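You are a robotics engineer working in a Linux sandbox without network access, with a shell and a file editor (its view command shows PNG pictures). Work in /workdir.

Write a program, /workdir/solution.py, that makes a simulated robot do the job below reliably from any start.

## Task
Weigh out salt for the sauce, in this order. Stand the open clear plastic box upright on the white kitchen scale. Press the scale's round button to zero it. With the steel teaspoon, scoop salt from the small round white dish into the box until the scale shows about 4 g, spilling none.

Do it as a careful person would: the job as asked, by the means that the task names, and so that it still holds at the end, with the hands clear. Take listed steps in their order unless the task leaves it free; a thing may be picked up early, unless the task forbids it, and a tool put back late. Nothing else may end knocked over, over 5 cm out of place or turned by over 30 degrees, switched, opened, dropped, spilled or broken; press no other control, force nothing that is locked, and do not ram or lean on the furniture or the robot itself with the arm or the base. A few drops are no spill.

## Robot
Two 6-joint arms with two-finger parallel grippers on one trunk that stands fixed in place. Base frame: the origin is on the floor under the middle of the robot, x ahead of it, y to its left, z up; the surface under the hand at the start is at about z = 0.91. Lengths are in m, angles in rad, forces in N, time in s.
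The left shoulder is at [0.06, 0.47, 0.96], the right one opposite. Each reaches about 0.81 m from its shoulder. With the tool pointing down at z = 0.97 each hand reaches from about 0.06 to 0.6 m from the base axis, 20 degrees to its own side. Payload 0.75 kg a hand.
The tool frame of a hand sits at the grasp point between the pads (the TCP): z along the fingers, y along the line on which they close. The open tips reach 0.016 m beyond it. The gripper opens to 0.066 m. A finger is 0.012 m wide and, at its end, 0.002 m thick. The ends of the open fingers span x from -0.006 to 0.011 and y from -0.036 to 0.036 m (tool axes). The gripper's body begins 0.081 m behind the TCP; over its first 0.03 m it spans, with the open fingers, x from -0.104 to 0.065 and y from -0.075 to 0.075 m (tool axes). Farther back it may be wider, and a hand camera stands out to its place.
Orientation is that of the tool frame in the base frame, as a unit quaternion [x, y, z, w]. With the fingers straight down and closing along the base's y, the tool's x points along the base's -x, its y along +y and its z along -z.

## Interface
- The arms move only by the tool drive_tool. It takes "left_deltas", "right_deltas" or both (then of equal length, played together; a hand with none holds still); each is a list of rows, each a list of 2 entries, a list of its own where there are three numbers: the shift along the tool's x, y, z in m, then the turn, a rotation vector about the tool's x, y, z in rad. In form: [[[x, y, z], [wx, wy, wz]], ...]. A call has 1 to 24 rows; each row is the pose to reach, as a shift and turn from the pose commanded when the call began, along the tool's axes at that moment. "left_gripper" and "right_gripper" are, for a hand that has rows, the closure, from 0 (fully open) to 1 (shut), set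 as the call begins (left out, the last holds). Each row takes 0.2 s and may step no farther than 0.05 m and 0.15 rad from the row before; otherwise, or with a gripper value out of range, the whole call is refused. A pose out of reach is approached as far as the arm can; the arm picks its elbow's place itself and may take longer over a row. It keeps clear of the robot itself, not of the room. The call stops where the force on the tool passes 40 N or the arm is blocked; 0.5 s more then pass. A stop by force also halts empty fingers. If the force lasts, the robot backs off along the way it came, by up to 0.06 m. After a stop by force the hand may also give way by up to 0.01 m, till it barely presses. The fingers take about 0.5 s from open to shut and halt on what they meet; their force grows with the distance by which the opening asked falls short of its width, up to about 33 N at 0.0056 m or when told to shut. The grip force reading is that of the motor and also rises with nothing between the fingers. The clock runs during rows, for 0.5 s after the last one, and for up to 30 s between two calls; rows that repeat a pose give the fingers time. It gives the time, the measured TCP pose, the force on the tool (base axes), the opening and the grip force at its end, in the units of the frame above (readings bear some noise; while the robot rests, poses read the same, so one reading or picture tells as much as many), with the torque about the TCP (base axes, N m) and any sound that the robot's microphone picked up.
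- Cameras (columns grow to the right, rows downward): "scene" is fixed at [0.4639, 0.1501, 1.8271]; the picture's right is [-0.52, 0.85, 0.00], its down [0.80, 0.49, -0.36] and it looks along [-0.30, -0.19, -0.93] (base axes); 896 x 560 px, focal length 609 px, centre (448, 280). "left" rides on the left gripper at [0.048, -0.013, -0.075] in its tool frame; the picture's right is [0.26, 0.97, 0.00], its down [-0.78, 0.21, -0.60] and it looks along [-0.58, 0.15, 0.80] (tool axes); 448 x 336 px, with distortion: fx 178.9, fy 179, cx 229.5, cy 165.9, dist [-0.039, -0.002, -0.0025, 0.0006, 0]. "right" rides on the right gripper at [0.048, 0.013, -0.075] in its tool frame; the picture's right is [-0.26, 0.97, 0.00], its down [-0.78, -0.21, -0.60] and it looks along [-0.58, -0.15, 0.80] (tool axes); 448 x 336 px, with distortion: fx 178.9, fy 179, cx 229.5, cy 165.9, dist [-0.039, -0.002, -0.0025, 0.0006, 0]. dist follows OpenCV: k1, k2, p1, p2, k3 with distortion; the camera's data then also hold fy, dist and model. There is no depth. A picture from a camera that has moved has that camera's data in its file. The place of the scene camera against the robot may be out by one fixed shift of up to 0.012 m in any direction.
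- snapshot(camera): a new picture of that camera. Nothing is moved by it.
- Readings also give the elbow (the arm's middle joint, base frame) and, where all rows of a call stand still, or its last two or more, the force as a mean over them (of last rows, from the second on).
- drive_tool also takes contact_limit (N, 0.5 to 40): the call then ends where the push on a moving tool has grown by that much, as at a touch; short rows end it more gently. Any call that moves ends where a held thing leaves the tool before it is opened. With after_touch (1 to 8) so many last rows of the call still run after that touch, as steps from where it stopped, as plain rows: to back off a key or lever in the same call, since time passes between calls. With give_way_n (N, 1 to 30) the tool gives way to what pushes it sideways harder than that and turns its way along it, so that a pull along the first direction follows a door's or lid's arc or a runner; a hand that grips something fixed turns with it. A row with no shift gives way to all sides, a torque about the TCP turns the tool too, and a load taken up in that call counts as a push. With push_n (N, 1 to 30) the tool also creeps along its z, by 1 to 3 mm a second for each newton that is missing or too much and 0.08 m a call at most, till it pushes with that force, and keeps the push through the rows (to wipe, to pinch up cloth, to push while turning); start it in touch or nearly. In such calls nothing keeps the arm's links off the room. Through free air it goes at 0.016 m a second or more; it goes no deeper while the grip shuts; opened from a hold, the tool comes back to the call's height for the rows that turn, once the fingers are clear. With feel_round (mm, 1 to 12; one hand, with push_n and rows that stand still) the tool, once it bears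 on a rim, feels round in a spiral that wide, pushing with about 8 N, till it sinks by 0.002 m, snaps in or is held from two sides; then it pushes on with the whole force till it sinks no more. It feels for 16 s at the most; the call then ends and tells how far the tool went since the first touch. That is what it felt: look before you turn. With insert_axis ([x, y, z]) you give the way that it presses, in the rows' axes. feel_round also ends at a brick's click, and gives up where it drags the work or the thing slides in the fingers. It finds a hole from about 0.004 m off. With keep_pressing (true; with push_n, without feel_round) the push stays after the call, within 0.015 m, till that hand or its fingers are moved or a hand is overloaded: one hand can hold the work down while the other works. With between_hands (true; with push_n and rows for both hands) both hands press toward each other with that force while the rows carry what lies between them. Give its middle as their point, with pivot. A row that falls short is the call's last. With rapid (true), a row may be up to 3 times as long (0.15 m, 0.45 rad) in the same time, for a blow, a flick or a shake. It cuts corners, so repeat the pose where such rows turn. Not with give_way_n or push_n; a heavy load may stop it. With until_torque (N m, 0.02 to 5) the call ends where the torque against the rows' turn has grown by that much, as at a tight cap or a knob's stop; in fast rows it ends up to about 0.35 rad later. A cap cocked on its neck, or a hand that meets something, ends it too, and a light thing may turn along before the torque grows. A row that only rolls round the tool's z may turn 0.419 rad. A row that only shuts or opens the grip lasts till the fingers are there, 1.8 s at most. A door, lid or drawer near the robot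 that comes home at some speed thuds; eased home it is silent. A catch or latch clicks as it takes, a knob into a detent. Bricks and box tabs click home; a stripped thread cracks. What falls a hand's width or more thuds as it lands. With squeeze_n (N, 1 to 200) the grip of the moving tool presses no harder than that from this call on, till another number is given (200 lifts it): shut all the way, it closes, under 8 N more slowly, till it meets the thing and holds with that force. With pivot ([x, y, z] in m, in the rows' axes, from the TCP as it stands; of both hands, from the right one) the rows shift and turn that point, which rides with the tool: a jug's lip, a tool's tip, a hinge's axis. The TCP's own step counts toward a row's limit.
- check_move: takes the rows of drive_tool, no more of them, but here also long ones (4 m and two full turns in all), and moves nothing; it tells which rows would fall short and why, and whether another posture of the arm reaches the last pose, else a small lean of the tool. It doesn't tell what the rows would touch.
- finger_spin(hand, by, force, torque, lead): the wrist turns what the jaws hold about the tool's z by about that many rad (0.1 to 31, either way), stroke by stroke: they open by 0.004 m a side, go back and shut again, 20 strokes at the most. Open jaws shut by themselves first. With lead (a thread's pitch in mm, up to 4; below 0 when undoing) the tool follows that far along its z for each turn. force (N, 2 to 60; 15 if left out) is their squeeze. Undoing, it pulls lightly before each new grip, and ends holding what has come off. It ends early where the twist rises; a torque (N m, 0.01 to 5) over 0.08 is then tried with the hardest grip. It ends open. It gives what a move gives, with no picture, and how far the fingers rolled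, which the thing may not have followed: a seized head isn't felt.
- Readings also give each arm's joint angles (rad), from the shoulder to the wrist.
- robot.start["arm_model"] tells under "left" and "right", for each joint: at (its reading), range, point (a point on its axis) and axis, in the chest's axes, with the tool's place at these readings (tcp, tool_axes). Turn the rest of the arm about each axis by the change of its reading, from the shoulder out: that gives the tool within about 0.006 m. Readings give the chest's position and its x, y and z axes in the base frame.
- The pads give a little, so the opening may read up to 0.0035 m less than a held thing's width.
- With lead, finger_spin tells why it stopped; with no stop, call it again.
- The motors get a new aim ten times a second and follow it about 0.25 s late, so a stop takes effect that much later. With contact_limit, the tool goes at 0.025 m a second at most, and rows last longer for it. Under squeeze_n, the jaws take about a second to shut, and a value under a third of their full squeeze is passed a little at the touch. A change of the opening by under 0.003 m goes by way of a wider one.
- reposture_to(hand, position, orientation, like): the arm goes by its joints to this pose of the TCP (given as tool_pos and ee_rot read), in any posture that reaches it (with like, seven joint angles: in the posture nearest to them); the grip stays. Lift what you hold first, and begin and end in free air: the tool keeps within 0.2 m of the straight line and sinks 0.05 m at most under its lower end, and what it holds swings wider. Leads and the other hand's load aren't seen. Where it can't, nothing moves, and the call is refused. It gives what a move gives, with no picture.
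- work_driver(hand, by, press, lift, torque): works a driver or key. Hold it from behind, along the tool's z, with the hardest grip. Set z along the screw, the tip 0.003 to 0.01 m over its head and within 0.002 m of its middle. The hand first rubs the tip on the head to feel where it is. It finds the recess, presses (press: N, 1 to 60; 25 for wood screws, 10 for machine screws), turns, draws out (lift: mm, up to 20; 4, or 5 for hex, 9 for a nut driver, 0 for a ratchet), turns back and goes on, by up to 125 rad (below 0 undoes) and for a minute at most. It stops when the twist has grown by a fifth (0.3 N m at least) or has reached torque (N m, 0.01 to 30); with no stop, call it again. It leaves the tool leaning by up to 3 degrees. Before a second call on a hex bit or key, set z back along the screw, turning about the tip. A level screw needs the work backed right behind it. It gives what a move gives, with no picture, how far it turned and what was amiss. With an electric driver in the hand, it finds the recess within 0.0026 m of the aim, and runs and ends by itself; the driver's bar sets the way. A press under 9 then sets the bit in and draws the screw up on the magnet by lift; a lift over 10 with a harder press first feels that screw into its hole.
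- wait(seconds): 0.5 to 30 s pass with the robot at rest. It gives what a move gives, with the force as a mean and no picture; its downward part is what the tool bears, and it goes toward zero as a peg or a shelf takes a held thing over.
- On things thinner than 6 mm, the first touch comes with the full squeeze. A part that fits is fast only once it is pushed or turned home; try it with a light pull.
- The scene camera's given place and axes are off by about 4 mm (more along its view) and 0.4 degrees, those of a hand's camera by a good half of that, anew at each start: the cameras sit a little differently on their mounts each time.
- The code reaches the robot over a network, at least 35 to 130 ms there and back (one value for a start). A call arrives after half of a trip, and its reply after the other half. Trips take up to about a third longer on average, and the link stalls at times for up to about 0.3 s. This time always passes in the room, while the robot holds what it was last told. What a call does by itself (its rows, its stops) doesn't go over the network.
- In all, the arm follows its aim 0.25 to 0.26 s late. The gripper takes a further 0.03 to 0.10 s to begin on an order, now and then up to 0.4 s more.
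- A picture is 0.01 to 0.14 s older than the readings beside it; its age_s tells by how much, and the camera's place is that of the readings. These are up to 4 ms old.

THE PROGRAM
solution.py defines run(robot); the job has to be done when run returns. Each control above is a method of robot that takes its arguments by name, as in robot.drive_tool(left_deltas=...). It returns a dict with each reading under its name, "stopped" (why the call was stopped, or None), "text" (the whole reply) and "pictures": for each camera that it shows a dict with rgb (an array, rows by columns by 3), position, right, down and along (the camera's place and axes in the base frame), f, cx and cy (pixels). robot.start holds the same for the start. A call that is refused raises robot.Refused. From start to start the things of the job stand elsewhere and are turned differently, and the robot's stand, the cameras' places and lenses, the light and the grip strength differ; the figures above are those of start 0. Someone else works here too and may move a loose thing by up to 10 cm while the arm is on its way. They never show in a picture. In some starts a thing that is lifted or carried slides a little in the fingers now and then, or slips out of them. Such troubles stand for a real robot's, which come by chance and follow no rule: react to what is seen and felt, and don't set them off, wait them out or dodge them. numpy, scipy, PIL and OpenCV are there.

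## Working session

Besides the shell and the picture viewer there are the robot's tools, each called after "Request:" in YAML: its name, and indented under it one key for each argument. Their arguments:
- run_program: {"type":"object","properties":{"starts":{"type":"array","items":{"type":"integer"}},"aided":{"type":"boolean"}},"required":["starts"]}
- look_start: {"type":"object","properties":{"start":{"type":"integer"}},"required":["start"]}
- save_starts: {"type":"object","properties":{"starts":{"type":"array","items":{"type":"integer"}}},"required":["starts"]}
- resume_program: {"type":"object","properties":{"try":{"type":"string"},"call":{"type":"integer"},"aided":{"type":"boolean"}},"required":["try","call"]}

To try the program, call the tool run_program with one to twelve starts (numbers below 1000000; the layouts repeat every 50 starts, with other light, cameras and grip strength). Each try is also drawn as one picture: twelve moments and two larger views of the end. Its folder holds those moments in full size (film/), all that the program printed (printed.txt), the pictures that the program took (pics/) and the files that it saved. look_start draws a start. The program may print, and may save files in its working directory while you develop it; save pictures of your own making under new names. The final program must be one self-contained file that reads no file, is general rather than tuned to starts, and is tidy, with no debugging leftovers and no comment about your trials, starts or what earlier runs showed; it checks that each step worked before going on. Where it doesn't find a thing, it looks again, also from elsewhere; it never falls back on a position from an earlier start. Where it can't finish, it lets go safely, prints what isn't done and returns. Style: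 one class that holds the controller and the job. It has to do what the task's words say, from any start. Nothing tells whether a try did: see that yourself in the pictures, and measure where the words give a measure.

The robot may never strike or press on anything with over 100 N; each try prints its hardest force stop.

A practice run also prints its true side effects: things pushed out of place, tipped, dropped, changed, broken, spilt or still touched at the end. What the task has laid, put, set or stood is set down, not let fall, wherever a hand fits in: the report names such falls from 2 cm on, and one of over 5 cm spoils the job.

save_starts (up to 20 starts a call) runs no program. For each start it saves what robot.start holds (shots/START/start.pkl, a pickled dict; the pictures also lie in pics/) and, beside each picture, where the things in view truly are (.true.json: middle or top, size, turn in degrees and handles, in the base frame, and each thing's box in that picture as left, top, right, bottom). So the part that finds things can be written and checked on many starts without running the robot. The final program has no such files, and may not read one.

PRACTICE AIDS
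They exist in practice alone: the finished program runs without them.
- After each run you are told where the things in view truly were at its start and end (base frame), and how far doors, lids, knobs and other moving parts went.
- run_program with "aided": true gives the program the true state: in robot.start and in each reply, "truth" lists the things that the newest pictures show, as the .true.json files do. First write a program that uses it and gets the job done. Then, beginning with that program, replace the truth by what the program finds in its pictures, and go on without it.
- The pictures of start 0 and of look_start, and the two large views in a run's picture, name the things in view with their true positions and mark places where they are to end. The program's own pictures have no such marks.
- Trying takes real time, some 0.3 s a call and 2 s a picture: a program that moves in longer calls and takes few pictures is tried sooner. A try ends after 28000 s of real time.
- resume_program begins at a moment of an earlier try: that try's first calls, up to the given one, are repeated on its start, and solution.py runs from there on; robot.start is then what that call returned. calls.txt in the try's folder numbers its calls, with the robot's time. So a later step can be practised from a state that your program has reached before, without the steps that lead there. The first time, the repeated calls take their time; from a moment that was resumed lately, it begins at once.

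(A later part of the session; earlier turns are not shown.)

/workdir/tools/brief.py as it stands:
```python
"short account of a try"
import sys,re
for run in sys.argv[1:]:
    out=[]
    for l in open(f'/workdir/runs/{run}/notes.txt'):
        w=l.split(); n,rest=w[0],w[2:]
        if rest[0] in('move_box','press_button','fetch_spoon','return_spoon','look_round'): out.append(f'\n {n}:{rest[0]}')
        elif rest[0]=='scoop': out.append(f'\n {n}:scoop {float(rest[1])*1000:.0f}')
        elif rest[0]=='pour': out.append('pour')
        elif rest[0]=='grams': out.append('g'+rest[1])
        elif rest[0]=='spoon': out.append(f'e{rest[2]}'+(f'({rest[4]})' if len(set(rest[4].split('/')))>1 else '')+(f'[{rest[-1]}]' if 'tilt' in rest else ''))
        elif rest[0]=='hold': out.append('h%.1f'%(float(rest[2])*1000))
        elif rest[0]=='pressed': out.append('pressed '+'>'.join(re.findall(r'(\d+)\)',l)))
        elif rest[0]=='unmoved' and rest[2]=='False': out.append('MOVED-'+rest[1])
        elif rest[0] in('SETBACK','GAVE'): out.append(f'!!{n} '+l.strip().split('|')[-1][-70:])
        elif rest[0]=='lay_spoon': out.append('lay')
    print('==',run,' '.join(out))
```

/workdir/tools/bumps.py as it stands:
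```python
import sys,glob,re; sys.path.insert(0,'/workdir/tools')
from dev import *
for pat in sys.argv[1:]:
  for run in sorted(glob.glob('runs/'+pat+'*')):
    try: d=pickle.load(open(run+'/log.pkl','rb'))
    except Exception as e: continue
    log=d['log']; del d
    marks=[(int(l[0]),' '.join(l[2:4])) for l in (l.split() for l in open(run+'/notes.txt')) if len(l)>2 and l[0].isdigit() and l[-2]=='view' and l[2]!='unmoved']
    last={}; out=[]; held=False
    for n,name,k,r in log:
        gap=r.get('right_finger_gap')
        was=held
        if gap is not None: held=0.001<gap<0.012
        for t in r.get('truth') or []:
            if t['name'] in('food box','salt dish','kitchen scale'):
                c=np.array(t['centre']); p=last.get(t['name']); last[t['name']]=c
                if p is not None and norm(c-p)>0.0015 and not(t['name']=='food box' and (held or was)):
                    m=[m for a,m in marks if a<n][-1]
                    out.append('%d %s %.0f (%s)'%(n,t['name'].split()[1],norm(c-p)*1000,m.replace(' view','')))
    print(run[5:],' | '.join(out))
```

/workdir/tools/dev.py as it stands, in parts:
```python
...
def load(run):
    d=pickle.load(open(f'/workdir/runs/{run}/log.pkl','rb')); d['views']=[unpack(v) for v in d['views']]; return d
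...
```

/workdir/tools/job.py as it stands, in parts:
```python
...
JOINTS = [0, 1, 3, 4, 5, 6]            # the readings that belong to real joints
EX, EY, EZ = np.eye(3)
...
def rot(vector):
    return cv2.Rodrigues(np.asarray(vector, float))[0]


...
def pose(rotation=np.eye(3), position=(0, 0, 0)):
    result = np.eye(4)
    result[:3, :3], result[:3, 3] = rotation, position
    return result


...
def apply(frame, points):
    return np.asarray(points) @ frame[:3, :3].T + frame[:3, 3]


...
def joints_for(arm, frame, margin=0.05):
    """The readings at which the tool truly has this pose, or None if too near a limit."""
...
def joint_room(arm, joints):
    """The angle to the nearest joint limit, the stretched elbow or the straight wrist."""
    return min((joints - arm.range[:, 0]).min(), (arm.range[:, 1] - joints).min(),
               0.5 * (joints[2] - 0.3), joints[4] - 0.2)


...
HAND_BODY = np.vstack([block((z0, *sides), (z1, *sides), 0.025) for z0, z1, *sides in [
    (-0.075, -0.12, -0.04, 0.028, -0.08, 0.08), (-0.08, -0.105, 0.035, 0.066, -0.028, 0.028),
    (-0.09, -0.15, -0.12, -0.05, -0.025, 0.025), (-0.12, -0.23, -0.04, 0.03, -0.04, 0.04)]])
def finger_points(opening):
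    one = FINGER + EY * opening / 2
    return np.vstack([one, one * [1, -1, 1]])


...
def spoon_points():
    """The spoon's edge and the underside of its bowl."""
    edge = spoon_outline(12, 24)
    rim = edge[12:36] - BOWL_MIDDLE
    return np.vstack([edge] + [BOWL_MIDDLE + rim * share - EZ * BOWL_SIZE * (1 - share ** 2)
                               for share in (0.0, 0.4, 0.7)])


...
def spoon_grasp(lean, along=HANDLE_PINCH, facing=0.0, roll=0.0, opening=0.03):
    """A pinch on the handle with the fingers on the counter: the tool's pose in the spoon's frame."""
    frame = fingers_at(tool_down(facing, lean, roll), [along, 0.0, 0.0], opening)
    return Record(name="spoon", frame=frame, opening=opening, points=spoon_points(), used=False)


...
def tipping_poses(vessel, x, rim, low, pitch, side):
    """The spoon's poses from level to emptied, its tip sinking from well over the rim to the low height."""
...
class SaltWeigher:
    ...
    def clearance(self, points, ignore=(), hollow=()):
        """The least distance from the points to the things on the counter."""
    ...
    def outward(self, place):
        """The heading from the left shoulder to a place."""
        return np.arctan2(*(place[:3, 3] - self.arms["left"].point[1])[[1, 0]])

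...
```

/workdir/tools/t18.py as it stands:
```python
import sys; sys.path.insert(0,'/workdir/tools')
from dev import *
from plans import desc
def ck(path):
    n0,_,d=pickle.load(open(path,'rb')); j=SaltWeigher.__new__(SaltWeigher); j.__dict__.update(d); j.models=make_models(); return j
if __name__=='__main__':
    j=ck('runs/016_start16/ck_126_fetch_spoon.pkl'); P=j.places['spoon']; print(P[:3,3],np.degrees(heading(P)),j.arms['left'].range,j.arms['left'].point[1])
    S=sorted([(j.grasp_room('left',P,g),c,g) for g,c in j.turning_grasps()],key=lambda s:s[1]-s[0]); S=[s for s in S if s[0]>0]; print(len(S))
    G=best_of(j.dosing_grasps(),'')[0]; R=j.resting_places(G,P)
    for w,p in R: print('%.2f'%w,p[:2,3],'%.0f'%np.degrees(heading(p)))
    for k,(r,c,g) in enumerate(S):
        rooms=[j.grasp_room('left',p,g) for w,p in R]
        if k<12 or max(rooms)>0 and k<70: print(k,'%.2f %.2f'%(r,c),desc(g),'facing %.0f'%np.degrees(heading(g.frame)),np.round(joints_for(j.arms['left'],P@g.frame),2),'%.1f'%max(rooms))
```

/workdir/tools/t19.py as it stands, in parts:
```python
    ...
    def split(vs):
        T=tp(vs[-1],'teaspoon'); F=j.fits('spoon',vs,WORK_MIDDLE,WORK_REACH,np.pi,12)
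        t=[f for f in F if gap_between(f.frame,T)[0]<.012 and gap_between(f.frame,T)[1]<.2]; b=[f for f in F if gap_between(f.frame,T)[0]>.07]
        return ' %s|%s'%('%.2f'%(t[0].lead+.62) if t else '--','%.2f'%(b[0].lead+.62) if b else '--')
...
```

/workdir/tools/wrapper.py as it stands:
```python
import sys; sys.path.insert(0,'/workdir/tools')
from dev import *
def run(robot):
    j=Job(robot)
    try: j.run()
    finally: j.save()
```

View /workdir/tmp/a.png

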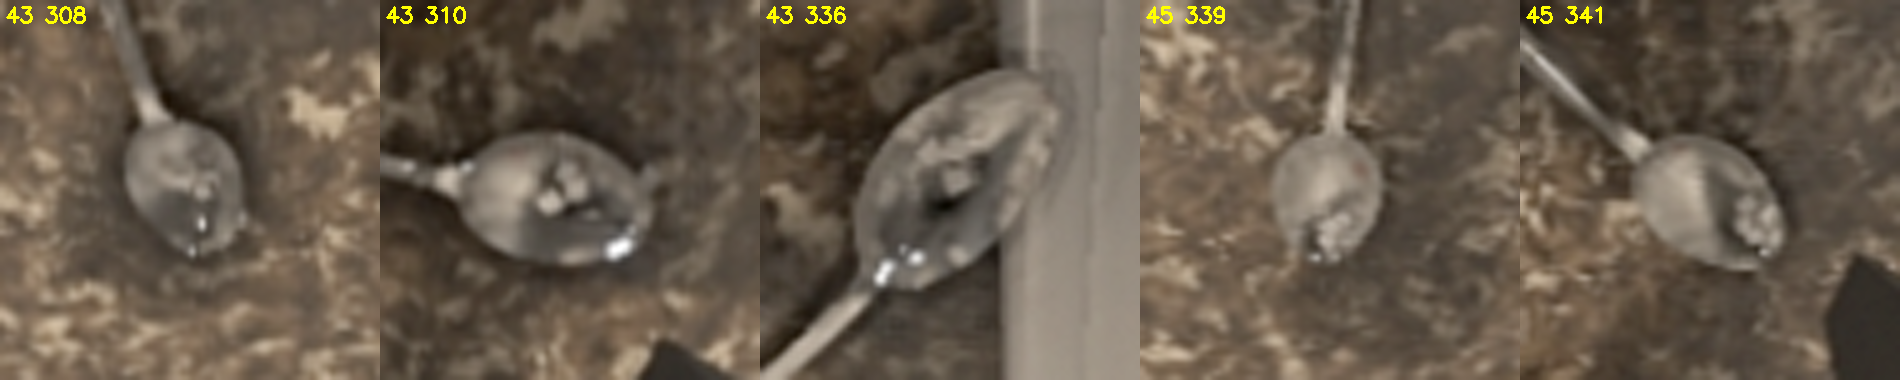

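```bash
cd /workdir; cp tools/job.py tmp/job_026.py; cp -r src tmp/src_026; cp tools/wrapper.py solution.py
```

```text
(no output)
```

Request:
run_program:
  starts: [37,87,137,187,45]
  aided: true

```text
start 37: the program ran to its end; ended at 1814 s after 993 calls; force stops 1, the hardest at 40 N; side effects: teaspoon on the floor; picture: runs/027_start37/film.png
truly, at the start (base frame, m): food box middle [0.618, -0.26, 0.94], turned 172.0 degrees; kitchen scale pan top [0.568, -0.08, 0.928], turned -90.0 degrees; kitchen scale tare button middle [0.464, -0.135, 0.929], slid to -0.0 (shut 0.0, open 0.002); teaspoon middle [0.475, 0.218, 0.917], turned 0.0 degrees; salt dish middle [0.562, 0.083, 0.933], turned -83.0 degrees; kitchen scale middle [0.55, -0.08, 0.919], turned -90.0 degrees
truly, at the end (base frame, m): food box middle [0.568, -0.077, 0.958], turned -89.0 degrees; kitchen scale pan top [0.568, -0.08, 0.928], turned -90.0 degrees; kitchen scale tare button middle [0.464, -0.135, 0.929], slid to -0.0 (shut 0.0, open 0.002); teaspoon middle [0.224, 0.299, 0.007], turned -149.0 degrees; salt dish middle [0.562, 0.083, 0.933], turned -83.0 degrees
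truly, parts that move: kitchen scale tare button slides from 0 (shut) to 2 (open) mm: -0 at the start, -0 to 2 on the way, -0 at the end; top sink unit drawer slides from 0 (shut) to 475 (open) mm: 0 at the start, 0 to 0 on the way, 0 at the end; tap spout turns from 0 (shut) to 60 (open) degrees: 0 at the start, 0 to 0 on the way, 0 at the end; tap lever turns from 0 (shut) to 40 (open) degrees: 0 at the start, 0 to 0 on the way, 0 at the end; second sink unit drawer slides from 0 (shut) to 475 (open) mm: 0 at the start, 0 to 0 on the way, 0 at the end
Trying again: the right arm was stopped: stopped in row 24 (right hand): the force on the tool passed its limit at 40 N (the readings are from after the stop); the commanded pose is now the measured one
Trying again: the spoon can't be emptied into the box
Trying again: the spoon can't be emptied into the box
Trying again: the spoon can't be emptied into the box
Trying again: the spoon can't be emptied into the box
Trying again: the left arm was stopped: stopped in row 24 (left hand): the held thing left the tool; the commanded pose is now the measured one
Trying again: the spoon can't be emptied into the box
Trying again: the spoon has shifted in the fingers
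Trying again: the box was moved
Trying again: the spoon has shifted in the fingers
Trying again: the left arm was stopped: stopped in row 10 (left hand): the held thing left the tool; the commanded pose is now the measured one
Trying again: the spoon isn't between the fingers
Trying again: the spoon isn't between the fingers
Trying again: the spoon isn't between the fingers
Trying again: the spoon isn't between the fingers
Trying again: the spoon isn't between the fingers
Trying again: the spoon isn't between the fingers
Trying again: the spoon isn't between the fingers
Trying again: the spoon isn't between the fingers
Not done (the spoon isn't between the fingers): weighing out the salt
Trying again: the left arm was stopped: stopped in row 5 (left hand): the held thing left the tool; the commanded pose is now the measured one
Not done (the spoon isn't to be seen): laying the spoon back
Not done (it shows 0 g): leaving the right weight on the scale

start 87: the program ran to its end; ended at 1329 s after 679 calls; force stops 1, the hardest at 40 N; side effects: teaspoon on the floor; picture: runs/027_start87/film.png
truly, at the start (base frame, m): food box middle [0.618, -0.26, 0.94], turned 172.0 degrees; kitchen scale pan top [0.568, -0.08, 0.928], turned -90.0 degrees; kitchen scale tare button middle [0.464, -0.135, 0.929], slid to -0.0 (shut 0.0, open 0.002); teaspoon middle [0.475, 0.218, 0.917], turned 0.0 degrees; salt dish middle [0.562, 0.083, 0.933], turned -83.0 degrees; kitchen scale middle [0.55, -0.08, 0.919], turned -90.0 degrees
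truly, at the end (base frame, m): food box middle [0.566, -0.081, 0.958], turned -90.0 degrees; kitchen scale pan top [0.568, -0.08, 0.928], turned -90.0 degrees; kitchen scale tare button middle [0.464, -0.135, 0.929], slid to -0.0 (shut 0.0, open 0.002); teaspoon middle [-0.004, 0.23, 0.007], turned -24.0 degrees; salt dish middle [0.562, 0.083, 0.933], turned -83.0 degrees
truly, parts that move: kitchen scale tare button slides from 0 (shut) to 2 (open) mm: -0 at the start, -0 to 2 on the way, -0 at the end; top sink unit drawer slides from 0 (shut) to 475 (open) mm: 0 at the start, 0 to 0 on the way, 0 at the end; tap spout turns from 0 (shut) to 60 (open) degrees: 0 at the start, 0 to 0 on the way, 0 at the end; second sink unit drawer slides from 0 (shut) to 475 (open) mm: 0 at the start, 0 to 0 on the way, 0 at the end
Trying again: the left arm was stopped: stopped in row 7 (left hand): the held thing left the tool; the commanded pose is now the measured one
Trying again: the spoon can't be emptied into the box
Trying again: the spoon can't be emptied into the box
Trying again: the spoon can't be emptied into the box
Trying again: the spoon can't be emptied into the box
Trying again: the spoon can't be emptied into the box
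Trying again: the left arm was stopped: stopped in row 4 (left hand): the force on the tool passed its limit at 40 N (the readings are from after the stop); the commanded pose is now the measured one
Trying again: the spoon has shifted in the fingers
Trying again: the left arm was stopped: stopped in row 17 (left hand): the held thing left the tool; the commanded pose is now the measured one
Not done (the spoon isn't to be seen): weighing out the salt
Not done (the spoon isn't to be seen): laying the spoon back
Not done (it shows 0 g): leaving the right weight on the scale

start 137: the program ran to its end; ended at 666 s after 340 calls; force stops 1, the hardest at 40 N; side effects: spilled 2 ml, and the words allow no drop; something was spilt; picture: runs/027_start137/film.png
truly, at the start (base frame, m): food box middle [0.618, -0.26, 0.94], turned 172.0 degrees; kitchen scale pan top [0.568, -0.08, 0.928], turned -90.0 degrees; kitchen scale tare button middle [0.464, -0.135, 0.929], slid to -0.0 (shut 0.0, open 0.002); teaspoon middle [0.475, 0.218, 0.917], turned 0.0 degrees; salt dish middle [0.562, 0.083, 0.933], turned -83.0 degrees; kitchen scale middle [0.55, -0.08, 0.919], turned -90.0 degrees
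truly, at the end (base frame, m): food box middle [0.567, -0.08, 0.958], turned -89.0 degrees; kitchen scale pan top [0.568, -0.08, 0.928], turned -90.0 degrees; kitchen scale tare button middle [0.464, -0.135, 0.929], slid to -0.0 (shut 0.0, open 0.002); teaspoon middle [0.462, 0.161, 0.917], turned 2.0 degrees; salt dish middle [0.562, 0.083, 0.933], turned -83.0 degrees
truly, parts that move: kitchen scale tare button slides from 0 (shut) to 2 (open) mm: -0 at the start, -0 to 2 on the way, -0 at the end; top sink unit drawer slides from 0 (shut) to 475 (open) mm: 0 at the start, 0 to 0 on the way, 0 at the end
Trying again: the spoon can't be emptied into the box
Trying again: the spoon can't be emptied into the box
Trying again: the left arm was stopped: stopped in row 7 (left hand): the held thing left the tool; the commanded pose is now the measured one
Trying again: the spoon isn't between the fingers
Trying again: the left arm was stopped: stopped in row 3 (left hand): the force on the tool passed its limit at 40 N (the readings are from after the stop); the commanded pose is now the measured one
Trying again: a pose is out of the left arm's reach
Trying again: a pose is out of the left arm's reach
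Trying again: a pose is out of the left arm's reach
Trying again: a pose is out of the left arm's reach
Trying again: a pose is out of the left arm's reach
Trying again: a pose is out of the left arm's reach
Trying again: a pose is out of the left arm's reach
Trying again: a pose is out of the left arm's reach
Trying again: a pose is out of the left arm's reach
Trying again: a pose is out of the left arm's reach
Trying again: a pose is out of the left arm's reach
Trying again: a pose is out of the left arm's reach
Trying again: a pose is out of the left arm's reach
Trying again: a pose is out of the left arm's reach
Trying again: a pose is out of the left arm's reach
Trying again: a pose is out of the left arm's reach
Trying again: a pose is out of the left arm's reach
Trying again: a pose is out of the left arm's reach
Not done (a pose is out of the left arm's reach): weighing out the salt
Trying again: a pose is out of the left arm's reach
Trying again: a pose is out of the left arm's reach
Trying again: a pose is out of the left arm's reach
Trying again: a pose is out of the left arm's reach
Trying again: a pose is out of the left arm's reach
Trying again: a pose is out of the left arm's reach
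Trying again: a pose is out of the left arm's reach
Trying again: a pose is out of the left arm's reach
Not done (a pose is out of the left arm's reach): laying the spoon back
Not done (it shows 0 g): leaving the right weight on the scale

start 187: the program ran to its end; ended at 1728 s after 903 calls; force stops 0; side effects: none; picture: runs/027_start187/film.png
truly, at the start (base frame, m): food box middle [0.618, -0.26, 0.94], turned 172.0 degrees; kitchen scale pan top [0.568, -0.08, 0.928], turned -90.0 degrees; kitchen scale tare button middle [0.464, -0.135, 0.929], slid to -0.0 (shut 0.0, open 0.002); teaspoon middle [0.475, 0.218, 0.917], turned 0.0 degrees; salt dish middle [0.562, 0.083, 0.933], turned -83.0 degrees; kitchen scale middle [0.55, -0.08, 0.919], turned -90.0 degrees
truly, at the end (base frame, m): food box middle [0.567, -0.079, 0.958], turned -89.0 degrees; kitchen scale pan top [0.568, -0.08, 0.928], turned -90.0 degrees; kitchen scale tare button middle [0.464, -0.135, 0.929], slid to -0.0 (shut 0.0, open 0.002); teaspoon middle [0.475, 0.217, 0.917], turned 0.0 degrees; salt dish middle [0.562, 0.083, 0.933], turned -83.0 degrees
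truly, parts that move: kitchen scale tare button slides from 0 (shut) to 2 (open) mm: -0 at the start, -0 to 0.8 on the way, -0 at the end; top sink unit drawer slides from 0 (shut) to 475 (open) mm: 0 at the start, 0 to 0 on the way, 0 at the end
Trying again: the spoon can't be emptied into the box
Trying again: the spoon can't be emptied into the box
Trying again: the spoon can't be emptied into the box
Trying again: the spoon can't be emptied into the box
Trying again: the spoon can't be emptied into the box
Trying again: the spoon can't be emptied into the box
Trying again: the spoon can't be emptied into the box
Trying again: the spoon can't be emptied into the box
Trying again: the spoon can't be emptied into the box
Trying again: the spoon can't be emptied into the box
Trying again: the spoon can't be emptied into the box
Trying again: the spoon can't be emptied into the box
Not done (the spoon can't be emptied into the box): weighing out the salt
Not done (it shows 0 g): leaving the right weight on the scale

start 45: the program ran to its end; ended at 567 s after 304 calls; force stops 0; side effects: none; picture: runs/027_start45/film.png
truly, at the start (base frame, m): food box middle [0.468, -0.248, 0.94], turned 130.0 degrees; kitchen scale pan top [0.418, -0.03, 0.928], turned -90.0 degrees; kitchen scale tare button middle [0.314, -0.085, 0.929], slid to -0.0 (shut 0.0, open 0.002); teaspoon middle [0.508, 0.216, 0.917], turned -21.0 degrees; salt dish middle [0.306, 0.179, 0.933], turned 177.0 degrees; kitchen scale middle [0.4, -0.03, 0.919], turned -90.0 degrees; top sink unit drawer middle [0.475, -0.08, 0.788], slid to 0.0 (shut 0.0, open 0.475)
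truly, at the end (base frame, m): food box middle [0.418, -0.031, 0.958], turned 90.0 degrees; kitchen scale pan top [0.418, -0.03, 0.928], turned -90.0 degrees; kitchen scale tare button middle [0.314, -0.085, 0.929], slid to -0.0 (shut 0.0, open 0.002); teaspoon middle [0.573, 0.246, 0.917], turned -18.0 degrees; salt dish middle [0.306, 0.179, 0.933], turned 177.0 degrees
truly, parts that move: kitchen scale tare button slides from 0 (shut) to 2 (open) mm: -0 at the start, -0 to 2 on the way, -0 at the end; top sink unit drawer slides from 0 (shut) to 475 (open) mm: 0 at the start, 0 to 0 on the way, 0 at the end; tap lever turns from 0 (shut) to 40 (open) degrees: 0 at the start, 0 to 0 on the way, 0 at the end; tap spout turns from 0 (shut) to 60 (open) degrees: 0 at the start, 0 to 0 on the way, 0 at the end; second sink unit drawer slides from 0 (shut) to 475 (open) mm: 0 at the start, 0 to 0 on the way, 0 at the end
Trying again: the spoon was moved
The scale shows 4 g.
```

```bash
cd /workdir; cp tmp/job_026.py solution.py; python3 tools/brief.py 027_start37 027_start87 027_start137 | cut -c1-260 | grep -v "out of the left" | head -90; python3 tools/bumps.py 027 | cut -c1-400
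```

```text
== 027_start37 
 33:move_box !!44 s are from after the stop); the commanded pose is now the measured one 
 44:move_box h3.4 h2.9 h2.9 g80 
 83:press_button g0 g0 g0 
 106:fetch_spoon pressed 0>5 h6.6 h6.6 g0 g0 
 133:scoop 15 e0.8[16/16] e2.0[29/29] e-1.3[4/3] e-1.6(6.5/6.6)[3/0] pour !!148  RuntimeError: the spoon can't be emptied into the box g0 g0 
 164:fetch_spoon lay h6.0 pressed 0>5 h6.6 h6.6 g0 g0 
 202:scoop 15 e0.8[16/15] e0.8[29/28] e-3.1(6.7/6.6)[6/3] e-3.7[4/1] pour !!214  RuntimeError: the spoon can't be emptied into the box g0 g0 
 230:fetch_spoon lay h6.2 pressed 0>5 h6.9 h6.9 g0 g0 
 266:scoop 15 e0.9[16/15] e0.9[28/28] e-5.1(6.6/6.9)[5/1] e-5.4(6.6/6.9)[3/0] pour !!281  RuntimeError: the spoon can't be emptied into the box g0 g0 
 297:fetch_spoon lay h6.6 pressed 0>0 h6.5 h6.5 g0 g0 
 334:scoop 15 e1.2[16/16] e1.8[28/29] e-3.6[4/5] e-3.6[1/0] pour !!349  RuntimeError: the spoon can't be emptied into the box g0 g0 
 365:fetch_spoon lay h5.9 pressed 0>0 h6.5 h6.5 g0 g0 
 403:scoop 15 !!404 e held thing left the tool; the commanded pose is now the measured one g0 g0 
 414:fetch_spoon pressed 18>5 h6.7 h6.7 g0 g0 
 447:scoop 15 e0.8[16/15] e1.7(6.6/6.7)[29/29] e-2.2(6.6/6.7)[6/3] e-2.2(6.6/6.7)[4/0] pour !!459  RuntimeError: the spoon can't be emptied into the box g0 g0 
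 475:fetch_spoon lay h6.4 pressed 0>5 h6.7 h6.7 g0 g0 
 506:scoop 15 e0.6(6.5/6.7)[18/17] e1.5(6.5/6.7)[29/28] e0.6(6.5/6.7)[2/1] e5.7(6.3/6.7)[5/7] pour g0 e6.3(6.3/6.7)[2/1] g0 g0 g0 g0 g0 g0 g0 g0 g0 g0 MOVED-box 
 551:move_box g0 g0 
 565:scoop 16 e17.7(5.7/6.7)[20/15] !!567  RuntimeError: the spoon has shifted in the fingers MOVED-box 
 569:move_box g0 g0 
 589:fetch_spoon lay h4.9 pressed 0>0 h6.6 h6.6 g0 g0 
 636:scoop 16 e1.8(6.5/6.6)[18/16] e1.8(6.5/6.6)[30/28] e-4.2(6.0/6.6)[2/2] e-3.9(6.0/6.6)[2/0] pour MOVED-box 
 660:move_box g0 !!673  RuntimeError: the box was moved g0 g0 
 678:scoop 16 e11.4(5.6/6.6)[25/34] !!680  RuntimeError: the spoon has shifted in the fingers g0 g0 
 691:fetch_spoon lay h5.5 pressed 0>0 h6.6 h6.6 g0 g0 
 729:scoop 16 !!730 e held thing left the tool; the commanded pose is now the measured one g0 g0 
 740:fetch_spoon pressed 12>12 h0.0 !!764  RuntimeError: the spoon isn't between the fingers 
 766:fetch_spoon pressed 12>12 h0.3 !!780  RuntimeError: the spoon isn't between the fingers 
 782:fetch_spoon pressed 12>12 h0.0 !!795  RuntimeError: the spoon isn't between the fingers 
 797:fetch_spoon pressed 12>12 h0.0 !!811  RuntimeError: the spoon isn't between the fingers 
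 813:fetch_spoon pressed 12>12 h0.0 !!837  RuntimeError: the spoon isn't between the fingers 
 839:fetch_spoon pressed 12>12 h0.0 !!856  RuntimeError: the spoon isn't between the fingers 
 858:fetch_spoon pressed 12>12 h0.0 !!874  RuntimeError: the spoon isn't between the fingers 
 876:fetch_spoon pressed 12>12 h0.2 !!889  RuntimeError: the spoon isn't between the fingers !!891  LookupError: the spoon isn't between the fingers !!891  LookupError: the spoon isn't between the fingers 
 891:return_spoon pressed 12>12 h6.1 !!909 e held thing left the tool; the commanded pose is now the measured one 
 911:return_spoon 
 931:look_round !!987  LookupError: the spoon isn't to be seen g0 g0 !!993  LookupError: it shows 0 g
== 027_start87 
 33:move_box h2.6 h2.7 h2.7 g80 
 73:press_button g0 g0 g0 
 93:fetch_spoon pressed 0>0 h6.3 !!115 e held thing left the tool; the commanded pose is now the measured one 
 117:fetch_spoon pressed 0>0 h6.4 h6.4 g0 g0 
 143:scoop 15 e0.8[16/15] e1.7[28/29] e-1.9[1/3] e-2.8[2/1] pour !!158  RuntimeError: the spoon can't be emptied into the box g0 g0 
 174:fetch_spoon lay h6.3 pressed 0>0 h6.6 h6.6 g0 g0 
 208:scoop 15 e0.8[15/15] e0.8[28/28] e-1.3[0/2] e-0.4[2/1] pour !!223  RuntimeError: the spoon can't be emptied into the box g0 g0 
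 239:fetch_spoon lay h6.0 pressed 0>0 h6.4 h6.3 g0 g0 
 273:scoop 15 e3.6(6.3/6.4)[19/18] e3.3(6.3/6.4)[29/27] e-0.6(6.3/6.4)[1/4] e0.6(6.3/6.4)[4/1] pour g0 e0.3(6.3/6.4)[4/0] !!289  RuntimeError: the spoon can't be emptied into the box g0 g0 
 304:fetch_spoon lay h6.3 pressed 0>0 h6.5 h6.5 g0 g0 
 337:scoop 15 e0.8(6.4/6.5)[15/15] e0.8(6.4/6.5)[28/28] e-1.9(6.4/6.5)[1/3] e-1.9(6.4/6.5)[2/0] pour !!349  RuntimeError: the spoon can't be emptied into the box g0 g0 
 365:fetch_spoon lay h6.4 pressed 0>0 h6.5 h6.5 g0 g0 
 402:scoop 15 e0.9[15/15] e1.2[28/28] e-3.0[2/4] e-3.6[2/1] pour !!414  RuntimeError: the spoon can't be emptied into the box g0 g0 
 432:fetch_spoon lay h6.0 pressed 0>0 h6.6 h6.6 g0 g0 
 471:scoop 15 e0.8(6.5/6.6)[16/15] e2.3(6.5/6.6)[28/29] e2.9(6.5/6.6)[2/0] e2.3(6.5/6.6)[2/1] pour g0 e2.9(6.5/6.6)[2/1] g0 g0 g0 g0 !!502 s are from after the stop); the commanded pose is now the measured one g0 g0 
 512:scoop 15 e2.3(6.5/6.6)[18/14] e2.0(6.5/6.6)[31/27] e-0.7(5.8/6.6)[4/7] e5.0(5.7/6.6)[1/7] !!527  RuntimeError: the spoon has shifted in the fingers g0 g0 
 543:fetch_spoon lay h5.2 pressed 0>0 h6.4 h6.4 g0 g0 
 579:scoop 15 !!580 e held thing left the tool; the commanded pose is now the measured one g0 g0 
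 590:fetch_spoon 
 597:look_round !!632  LookupError: the spoon isn't to be seen !!632  LookupError: the spoon isn't to be seen 
 632:return_spoon 
 639:look_round !!674  LookupError: the spoon isn't to be seen g0 g0 !!679  LookupError: it shows 0 g
== 027_start137 
 33:move_box h2.6 h2.6 h2.0 g80 
 73:press_button g0 g0 g0 
 95:fetch_spoon pressed 0>3 h6.7 h6.7 g0 g0 
 121:scoop 15 e0.8(6.6/6.7)[16/16] e1.7(6.6/6.7)[29/29] e-6.1(6.6/6.7)[6/6] e-6.1(6.6/6.7)[1/1] pour !!136  RuntimeError: the spoon can't be emptied into the box g0 g0 
 152:fetch_spoon lay h6.6 pressed 0>3 h6.7 h6.7 g0 g0 
 186:scoop 15 e0.8(6.8/6.7)[16/16] e1.4(6.8/6.7)[29/29] e-4.6(6.8/6.7)[4/5] e-4.9(6.8/6.7)[2/0] pour !!198  RuntimeError: the spoon can't be emptied into the box g0 g0 
 214:fetch_spoon lay h5.9 pressed 0>0 h6.7 !!244 e held thing left the tool; the commanded pose is now the measured one 
 246:fetch_spoon pressed 5>5 h6.8 h0.0 !!267  RuntimeError: the spoon isn't between the fingers 
 269:fetch_spoon pressed 18>5 h6.8 h6.8 g0 g0 
027_start137 
027_start187 
027_start37 
027_start45 
027_start87 
```

```bash
cd /workdir; python3 - <<'E'
import glob,json,pickle,numpy as np
import sys; sys.path.insert(0,'tools')
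from dev import *
S={}
for f in glob.glob('shots/*/pics/*scene.true.json')+glob.glob('shots/*/*scene.true.json'):
    t=json.load(open(f)); t=t if isinstance(t,list) else t.get('things',t)
    n=int(f.split('/')[1])
    d={x['name']:x for x in t}
    if 'kitchen scale' in d: S[n%50]=d
print(len(S))
from collections import Counter
print(Counter(tuple(d['kitchen scale']['centre'][:2]) for d in S.values()))
print(sorted((d['salt dish']['centre'][:2],n) for n,d in S.items() if 'salt dish' in d)[-8:])
E
ls shots | tr '\n' ' '; cat tools/kin.py | head -80
```

```text
35
Counter({(0.4, -0.03): 18, (0.4, -0.08): 4, (0.4, 0.02): 4, (0.5, -0.03): 3, (0.45, -0.08): 3, (0.45, 0.02): 2, (0.45, -0.03): 1})
[([0.49, 0.081], 25), ([0.49, 0.124], 9), ([0.493, 0.086], 31), ([0.494, 0.197], 20), ([0.52, 0.12], 3), ([0.53, 0.087], 24), ([0.568, 0.079], 17), ([0.568, 0.133], 18)]
0 1 10 11 12 13 14 15 16 17 18 19 2 20 21 22 23 24 25 26 27 28 29 3 30 31 32 33 34 4 5 6 7 8 9 "kinematic run of the whole job on all layouts: clearances of the travels, setbacks"
import sys,time,traceback; sys.path.insert(0,'/workdir/tools')
from dev import *
import plans
class Kin(SaltWeigher):
    def __init__(s,i,rng):
        s.__dict__.update(plans.make(i,rng).__dict__); s.q={h:SaltWeigher.joints(s,h) for h in HANDS}; s.gap={h:.066 for h in HANDS}
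        s.robot=Record(Refused=KeyError,wait=lambda **k:None); s.reply=dict(s.reply,text='click'); s.g=0; s.out=[]; s.rows=0; s.worst=(1,''); s.calibrated=True; s.rng=rng
        if len(sys.argv)>2:
            for n in ('spoon','box'):
                for _ in range(50):
                    P=s.places[n]@pose(rot(EZ*rng.normal()*.5)); P=moved(P,np.r_[rng.uniform(-.07,.07,2),0]); pts=apply(P,spoon_points() if n=='spoon' else box_points())
                    if s.clearance(pts,[n])>.01 and (n=='box' and pts[:,0].min()>.24 or s.bare_round(pts[:3])>0): s.places[n]=P; break
    def joints(s,h): return s.q[h]
    def opening(s,h): return s.gap[h]
    def send(s,h,c,opening=None,**k):
        if opening is not None: s.gap[h]=max(opening,.0065)
    def follow_joints(s,h,path,opening=None,**k):
        s.send(h,[],opening); who=[f.name for f in traceback.extract_stack()]; s.rows+=len(path)
        if 'travel' in who:
            tag=h+' '+who[who.index('travel')-1]; a=s.arms[h]; C=s.carried(h); P=[apply(true_tool(a,q),C) for q in path]
            cl=np.array([min(s.clearance(p),p[:,2].min()-COUNTER) for p in P]); ends=min(cl[0],cl[-1])
            Q=np.vstack([s.q[h],path]); detour=(np.abs(np.diff(Q,axis=0)).sum(0)-np.abs(Q[-1]-Q[0])).max()
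            if cl.min()<min(.02,ends-.002): s.out.append('%s clear %.0f'%(tag,cl.min()*1000))
            if detour>1.6: s.out.append('%s detour %.1f'%(tag,detour))
        s.q[h]=np.array(path[-1])
    def look(s,c): return None
    def survey(s):
        for h in HANDS: s.park(h)
        for h in HANDS:
            side=np.sign(s.arms[h].point[1,1]); P,s.places=s.places,{}
            for x,y,z,yaw,lean,roll in SURVEY_POSES: s.travel(h,pose(tool_down(side*yaw,lean,side*roll),[x,side*y,z]))
            s.park(h); s.places=P
        s.look_round(); return True
    def fit(s,n,v,a,*r): return Record(frame=a,lead=1,score=1,seen=1)
    def handle_end(s): return 0.
    def pour(s): s.g+=2; super().pour()
    def read_display(s):
        J.read_grams=lambda *a: s.g if s.zeroed or 'press_button' in [f.name for f in traceback.extract_stack()] else 80
        return super().read_display()
    def get_clear(s): s.out.append('SETBACK '+' '.join(f.name for f in traceback.extract_tb(sys.exc_info()[2]))+' '+str(sys.exc_info()[1])); super().get_clear()
import io,contextlib
rng=np.random.default_rng(int(sys.argv[1]))
for i in plans.Ls:
    j=Kin(i,rng); t=time.time(); b=io.StringIO()
    with contextlib.redirect_stdout(b): j.run()
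    print(i,j.rows,'%.0fs'%(time.time()-t),[l for l in b.getvalue().split('\n') if l.startswith('Not')] or '',' | '.join(dict.fromkeys(j.out)),flush=True)
```

```bash
cd /workdir; cat > tmp/trace.py <<'E'
import sys; sys.path.insert(0,'/workdir/tools')
from dev import *
d=pickle.load(open(f'runs/{sys.argv[1]}/log.pkl','rb')); h=sys.argv[2]
for n,name,k,r in d['log']:
    if any(a<=n<=b for a,b in eval(sys.argv[3])):
        T={t['name']:t for t in r.get('truth') or []}; t=T.get('teaspoon' if h=='left' else 'food box')
        print(n,name[:5],r.get(h+'_tool_pos'),r.get(h+'_ft_force'),r.get(h+'_finger_gap'),np.round(r.get(h+'_joint angles',[0]*7),2)[JOINTS] if name!='snapshot' else '',(r.get('stopped') or '')[:34],r.get('sound') or '',t and (t['centre'],t.get('yaw'),t.get('tilt')))
E
python3 tmp/trace.py 027_start37 right "[(40,46)]" | grep -v snaps; echo; python3 tmp/trace.py 027_start37 left "[(398,406),(724,733),(905,911)]"| grep -v snaps; echo; python3 tmp/trace.py 027_start87 left "[(498,504),(574,583)]"| grep -v snaps;  echo; python3 tools/brief.py 027_start137 | cut -c1-300 | tail -n +9 | head -4;  python3 tmp/trace.py 027_start137 left "[(305,330)]"| grep -v snaps
```

```text
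41 drive [0.6006, -0.3415, 1.078] [19.5, 0.1, 8.2] 0.066 [ 0.02  0.62  0.73  0.63  1.61 -1.31]   ([0.618, -0.26, 0.94], 172.0, 0)
44 drive [0.6213, -0.2241, 1.0147] [-26.8, -15.4, -11.1] 0.0302 [ 0.52  0.81  0.52 -0.33  1.49  0.54] stopped in row 24 (right hand): th  ([0.618, -0.26, 0.94], 172.0, 0)
45 drive [0.502, -0.1207, 1.042] [3.8, 2.6, 0.3] 0.0662 [ 0.65  0.45  1.06  0.06  1.22 -0.07]   ([0.618, -0.26, 0.94], 172.0, 0)

399 drive [0.4483, 0.1602, 0.9806] [1.4, 0.5, -2.8] 0.0065 [ 0.91  0.19  1.84 -1.03  0.75  1.58]   ([0.484, 0.166, 0.967], -1.0, 0)
401 drive [0.4482, 0.16, 0.9811] [1.3, -0.6, -2.8] 0.0065 [ 0.91  0.19  1.84 -1.03  0.76  1.58]   ([0.484, 0.166, 0.968], -1.0, 0)
404 drive [0.5067, 0.1598, 1.0628] [4.1, -2.1, 2.9] 0.0 [ 0.52  0.28  1.3   0.27  1.02 -0.47] stopped in row 24 (left hand): the  ([0.477, 0.19, 0.917], -55.0, 18)
405 drive [0.507, 0.1605, 1.0626] [-1.0, 1.3, 0.2] 0.0202 [ 0.52  0.28  1.3   0.26  1.02 -0.47]   ([0.477, 0.19, 0.917], -55.0, 18)
725 drive [0.4359, 0.1631, 0.9802] [0.7, -0.9, -2.5] 0.0066 [ 0.94  0.17  1.87 -1.03  0.78  1.61]   ([0.474, 0.17, 0.967], -1.0, 0)
727 drive [0.4359, 0.1627, 0.9807] [0.1, 0.2, -1.0] 0.0066 [ 0.94  0.17  1.87 -1.03  0.78  1.61]   ([0.474, 0.169, 0.968], -1.0, 0)
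730 drive [0.4558, 0.1712, 1.0381] [7.3, -8.7, 4.6] 0.0002 [ 0.82  0.15  1.6  -0.57  0.95  0.87] stopped in row 10 (left hand): the  ([0.386, 0.19, 0.911], 25.0, 12)
731 drive [0.4558, 0.1712, 1.037] [8.3, -8.9, 4.4] 0.0198 [ 0.82  0.15  1.61 -0.57  0.94  0.87]   ([0.386, 0.19, 0.911], 25.0, 12)
905 drive [0.3634, 0.1824, 0.9287] [-1.0, 1.1, -4.5] 0.0298 [ 0.76  0.26  1.67 -0.01  1.19  1.15]   ([0.386, 0.19, 0.911], 25.0, 12)
906 drive [0.3632, 0.1824, 0.923] [-0.9, 1.7, -2.4] 0.0298 [ 0.77  0.26  1.68 -0.02  1.18  1.15]   ([0.386, 0.19, 0.911], 25.0, 12)
907 drive [0.3633, 0.1822, 0.9233] [-0.3, 1.3, -0.2] 0.0061 [ 0.77  0.26  1.68 -0.02  1.18  1.15]   ([0.385, 0.193, 0.911], 19.0, 8)
909 drive [0.3645, 0.1804, 0.9599] [2.3, -2.7, 5.8] 0.0004 [ 0.77  0.22  1.62 -0.01  1.26  1.15] stopped in row 5 (left hand): the   ([0.368, 0.202, 0.827], -106.0, 102)
910 drive [0.3642, 0.1811, 0.9581] [3.8, -2.6, 6.2] 0.0203 [ 0.77  0.22  1.63 -0.02  1.26  1.15]   ([0.224, 0.299, 0.007], -149.0, 5)
911 drive [0.3638, 0.18, 1.0123] [6.4, -6.7, 4.0] 0.0203 [ 0.76  0.2   1.47 -0.    1.45  1.16]   ([0.224, 0.299, 0.007], -149.0, 5)

498 drive [0.5128, -0.0011, 1.021] [-14.8, 9.3, -5.8] 0.0065 [0.63 0.83 0.6  0.66 1.25 0.05]   ([0.522, -0.024, 1.004], -59.0, 44)
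500 drive [0.5128, -0.0001, 1.0157] [1.4, -1.0, -2.9] 0.0065 [0.61 0.83 0.63 0.72 1.24 0.06]   ([0.522, -0.023, 0.999], -59.0, 48)
502 drive [0.5129, 0.0008, 1.0117] [19.2, -12.3, 5.5] 0.0065 [0.6  0.83 0.67 0.78 1.22 0.06] stopped in row 4 (left hand): the   ([0.522, -0.023, 0.996], -59.0, 51)
503 drive [0.5123, 0.0005, 1.0425] [25.9, -17.1, 6.1] 0.0065 [0.6  0.85 0.52 0.76 1.3  0.15]   ([0.521, -0.023, 1.027], -59.0, 51)
504 drive [0.5039, 0.1593, 1.0079] [-5.4, 0.8, -6.7] 0.0065 [ 0.48  0.2   1.74  0.8   0.51 -1.02]   ([0.523, 0.138, 0.995], -55.0, 3)
575 drive [0.441, 0.1651, 0.9814] [-4.7, 8.3, -3.9] 0.0064 [ 0.92  0.17  1.87 -1.03  0.77  1.61]   ([0.477, 0.172, 0.968], 0.0, 0)
577 drive [0.4415, 0.1645, 0.9828] [-2.5, 3.4, -2.0] 0.0064 [ 0.92  0.17  1.86 -1.03  0.77  1.61]   ([0.478, 0.171, 0.97], 0.0, 0)
580 drive [0.4845, 0.1675, 1.0454] [11.6, -8.2, 4.5] 0.0 [ 0.66  0.23  1.4  -0.14  1.02  0.18] stopped in row 17 (left hand): the  ([0.003, 0.249, 0.01], -20.0, 97)
581 drive [0.4842, 0.1681, 1.0449] [9.3, -6.6, 3.1] 0.02 [ 0.66  0.23  1.4  -0.14  1.02  0.18]   ([-0.004, 0.23, 0.007], -24.0, 18)

 246:fetch_spoon pressed 5>5 h6.8 h0.0 !!267  RuntimeError: the spoon isn't between the fingers 
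 269:fetch_spoon pressed 18>5 h6.8 h6.8 g0 g0 
 294:scoop 15 e0.8[16/15] e0.8[29/28] e-2.8(6.4/6.8)[4/2] e-3.1(6.4/6.8)[6/1] pour g0 e-2.5(6.4/6.8)[5/1] g0 g0 g0 !!324 s are from after the stop); the commanded pose is now the measured one !!325  RuntimeError: a pose is out of the left arm's reach !!325  RuntimeError: a pose is out of the left ar
 325:return_spoon !!325  RuntimeError: a pose is out of the left arm's reach 
305 drive [0.514, 0.1455, 1.0074] [-6.2, 4.4, -4.9] 0.0068 [ 0.6   0.58  0.9   0.07  1.43 -0.32]   ([0.528, 0.13, 0.978], -55.0, 37)
306 drive [0.5142, 0.1455, 1.0088] [-5.5, 4.3, -3.0] 0.0068 [ 0.6   0.58  0.9   0.07  1.44 -0.32]   ([0.529, 0.13, 0.979], -55.0, 37)
307 drive [0.5134, 0.1412, 0.9727] [10.7, -5.7, 0.3] 0.0064 [ 0.51  0.31  1.69  0.82  0.48 -1.04]   ([0.536, 0.115, 0.963], -56.0, 4)
309 drive [0.5122, 0.146, 0.9756] [7.8, -2.9, -1.8] 0.0064 [ 0.49  0.29  1.73  0.92  0.46 -1.15]   ([0.535, 0.12, 0.967], -56.0, 6)
311 drive [0.5048, -0.004, 1.0378] [9.9, -8.9, 3.9] 0.0064 [ 0.77  0.51  1.15  0.28  0.62 -0.34]   ([0.527, -0.03, 1.028], -57.0, 5)
315 drive [0.5061, -0.0019, 1.0341] [-8.8, 9.4, -8.4] 0.0064 [ 0.76  0.51  1.17  0.29  0.61 -0.35]   ([0.529, -0.028, 1.024], -56.0, 5)
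316 drive [0.5067, -0.0044, 1.0274] [-11.0, 12.9, -7.6] 0.0064 [ 0.77  0.58  1.02  0.2   0.79 -0.26]   ([0.529, -0.03, 1.014], -57.0, 4)
317 drive [0.5095, -0.0056, 1.026] [-14.7, 11.3, -7.0] 0.0064 [ 0.72  0.7   0.78  0.37  1.04 -0.17]   ([0.529, -0.032, 1.01], -55.0, 14)
318 drive [0.5144, -0.0073, 1.0207] [8.6, -6.8, 3.7] 0.0064 [0.67 0.87 0.48 0.51 1.28 0.03]   ([0.531, -0.033, 1.004], -54.0, 29)
320 drive [0.5157, -0.0064, 1.0213] [-21.5, 16.7, -8.9] 0.0064 [0.65 0.87 0.5  0.59 1.27 0.05]   ([0.532, -0.033, 1.005], -53.0, 34)
322 drive [0.5155, -0.0076, 1.0119] [-7.9, 4.5, -5.9] 0.0064 [0.63 0.87 0.55 0.66 1.25 0.06]   ([0.532, -0.035, 0.996], -53.0, 39)
324 drive [0.5163, -0.006, 1.0096] [17.6, -11.9, 5.7] 0.0064 [0.62 0.87 0.58 0.7  1.24 0.07] stopped in row 3 (left hand): the   ([0.532, -0.033, 0.994], -53.0, 42)
325 drive [0.5165, -0.0049, 1.0571] [-13.8, 9.7, -3.2] 0.0064 [0.62 0.94 0.29 0.66 1.38 0.2 ]   ([0.532, -0.031, 1.041], -52.0, 40)
326 drive [0.4623, 0.108, 1.0492] [16.9, -18.9, 6.2] 0.0067 [ 0.86  0.35  1.22 -0.37  1.18  1.01]   ([0.49, 0.111, 1.025], -1.0, 21)
327 drive [0.425, 0.1542, 0.9758] [0.8, -2.3, -2.2] 0.0067 [ 0.98  0.19  1.86 -1.04  0.83  1.69]   ([0.459, 0.162, 0.961], 2.0, 1)
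328 drive [0.4262, 0.1533, 0.9481] [3.3, -4.9, -3.2] 0.0067 [ 0.98  0.24  1.89 -1.11  0.8   1.78]   ([0.461, 0.162, 0.934], 2.0, 2)
329 drive [0.4264, 0.1533, 0.9457] [-0.5, 1.7, -5.1] 0.0067 [ 0.98  0.25  1.89 -1.11  0.8   1.79]   ([0.461, 0.162, 0.931], 2.0, 2)
330 drive [0.4276, 0.1516, 0.932] [5.7, -7.7, -2.1] 0.0067 [ 0.98  0.28  1.9  -1.15  0.78  1.84]   ([0.462, 0.16, 0.918], 2.0, 2)
```

```bash
cd /workdir; cat > tmp/far.py <<'E'
import sys,glob; sys.path.insert(0,'/workdir/tools')
from t18 import *
f=sorted(glob.glob('runs/027_start187/ck_*_add_salt.pkl'),key=lambda s:int(s.split('ck_')[1].split('_')[0]))[1]
j=ck(f); a=j.arms['left']; print(f,{k:np.round(v[:3,3],3) for k,v in j.places.items()}); print(a.point,a.home[:3,3],np.round(a.errors[:6],3), a.range)
pts=spoon_points(); V=j.places['box']
g=spoon_grasp(np.radians(45)).frame
R=[]
for pitch,aside,x,low in product((0,6,12,18,25),(-.45,-.3,-.15,0,.15,.3,.45),(0,-.02,-.035),(.046,.054,.06,.066)):
    fr=pose(rot(EZ*(j.outward(V)-aside)),V[:3,3]); P=tipping_poses(fr,x,.061,low,pitch,-1)
    Q=[joints_for(a,p@g,-1) for p in P]
    if any(q is None for q in Q): continue
    Q=np.array(Q); st=j.clearance(np.vstack([apply(p,pts) for p in P]),['spoon'],['box'])
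    fi=min(j.clearance(apply(p@g,finger_points(.007)),['spoon']) for p in P); bo=min(j.clearance(apply(p@g,HAND_BODY)) for p in P)
    if min(st,fi,bo)>.009: R.append((Q[:,2].min(),pitch,aside,x,low,st,fi,bo,Q[:,4].min(),min(joint_room(a,q) for q in Q)))
for pitch in (0,6,12,18,25):
  for x in (0,-.02,-.035):
    for r in sorted([r for r in R if r[1]==pitch and r[3]==x],key=lambda r:-r[-1])[:2]: print('elbow %.2f pitch %d aside %.2f x %.3f low %.3f steel %.4f fing %.4f body %.4f wrist %.2f room %.2f'%r)
E
python3 tmp/far.py
```

```text
runs/027_start187/ck_118_add_salt.pkl {'scale': array([ 0.549, -0.081,  0.91 ]), 'box': array([ 0.564, -0.08 ,  0.928]), 'dish': array([0.56 , 0.083, 0.91 ]), 'spoon': array([0.472, 0.217, 0.91 ])}
[[0.0601 0.4702 0.9122]
 [0.0601 0.4702 0.9602]
 [0.1587 0.2888 1.1859]
 [0.2439 0.132  1.2761]
 [0.2865 0.0536 1.3212]
 [0.2858 0.0546 1.2165]] [0.2852 0.0555 1.1215] [-0.009 -0.006  0.011  0.016  0.008 -0.051] [[-3.05433  3.05433]
 [-1.81514  1.22173]
 [ 0.03491  3.10669]
 [-3.05433  3.05433]
 [-1.8326   2.19911]
 [-3.05433  3.05433]]
elbow 0.32 pitch 18 aside 0.00 x 0.000 low 0.066 steel 0.0103 fing 0.0239 body 0.0209 wrist 0.74 room 0.01
```

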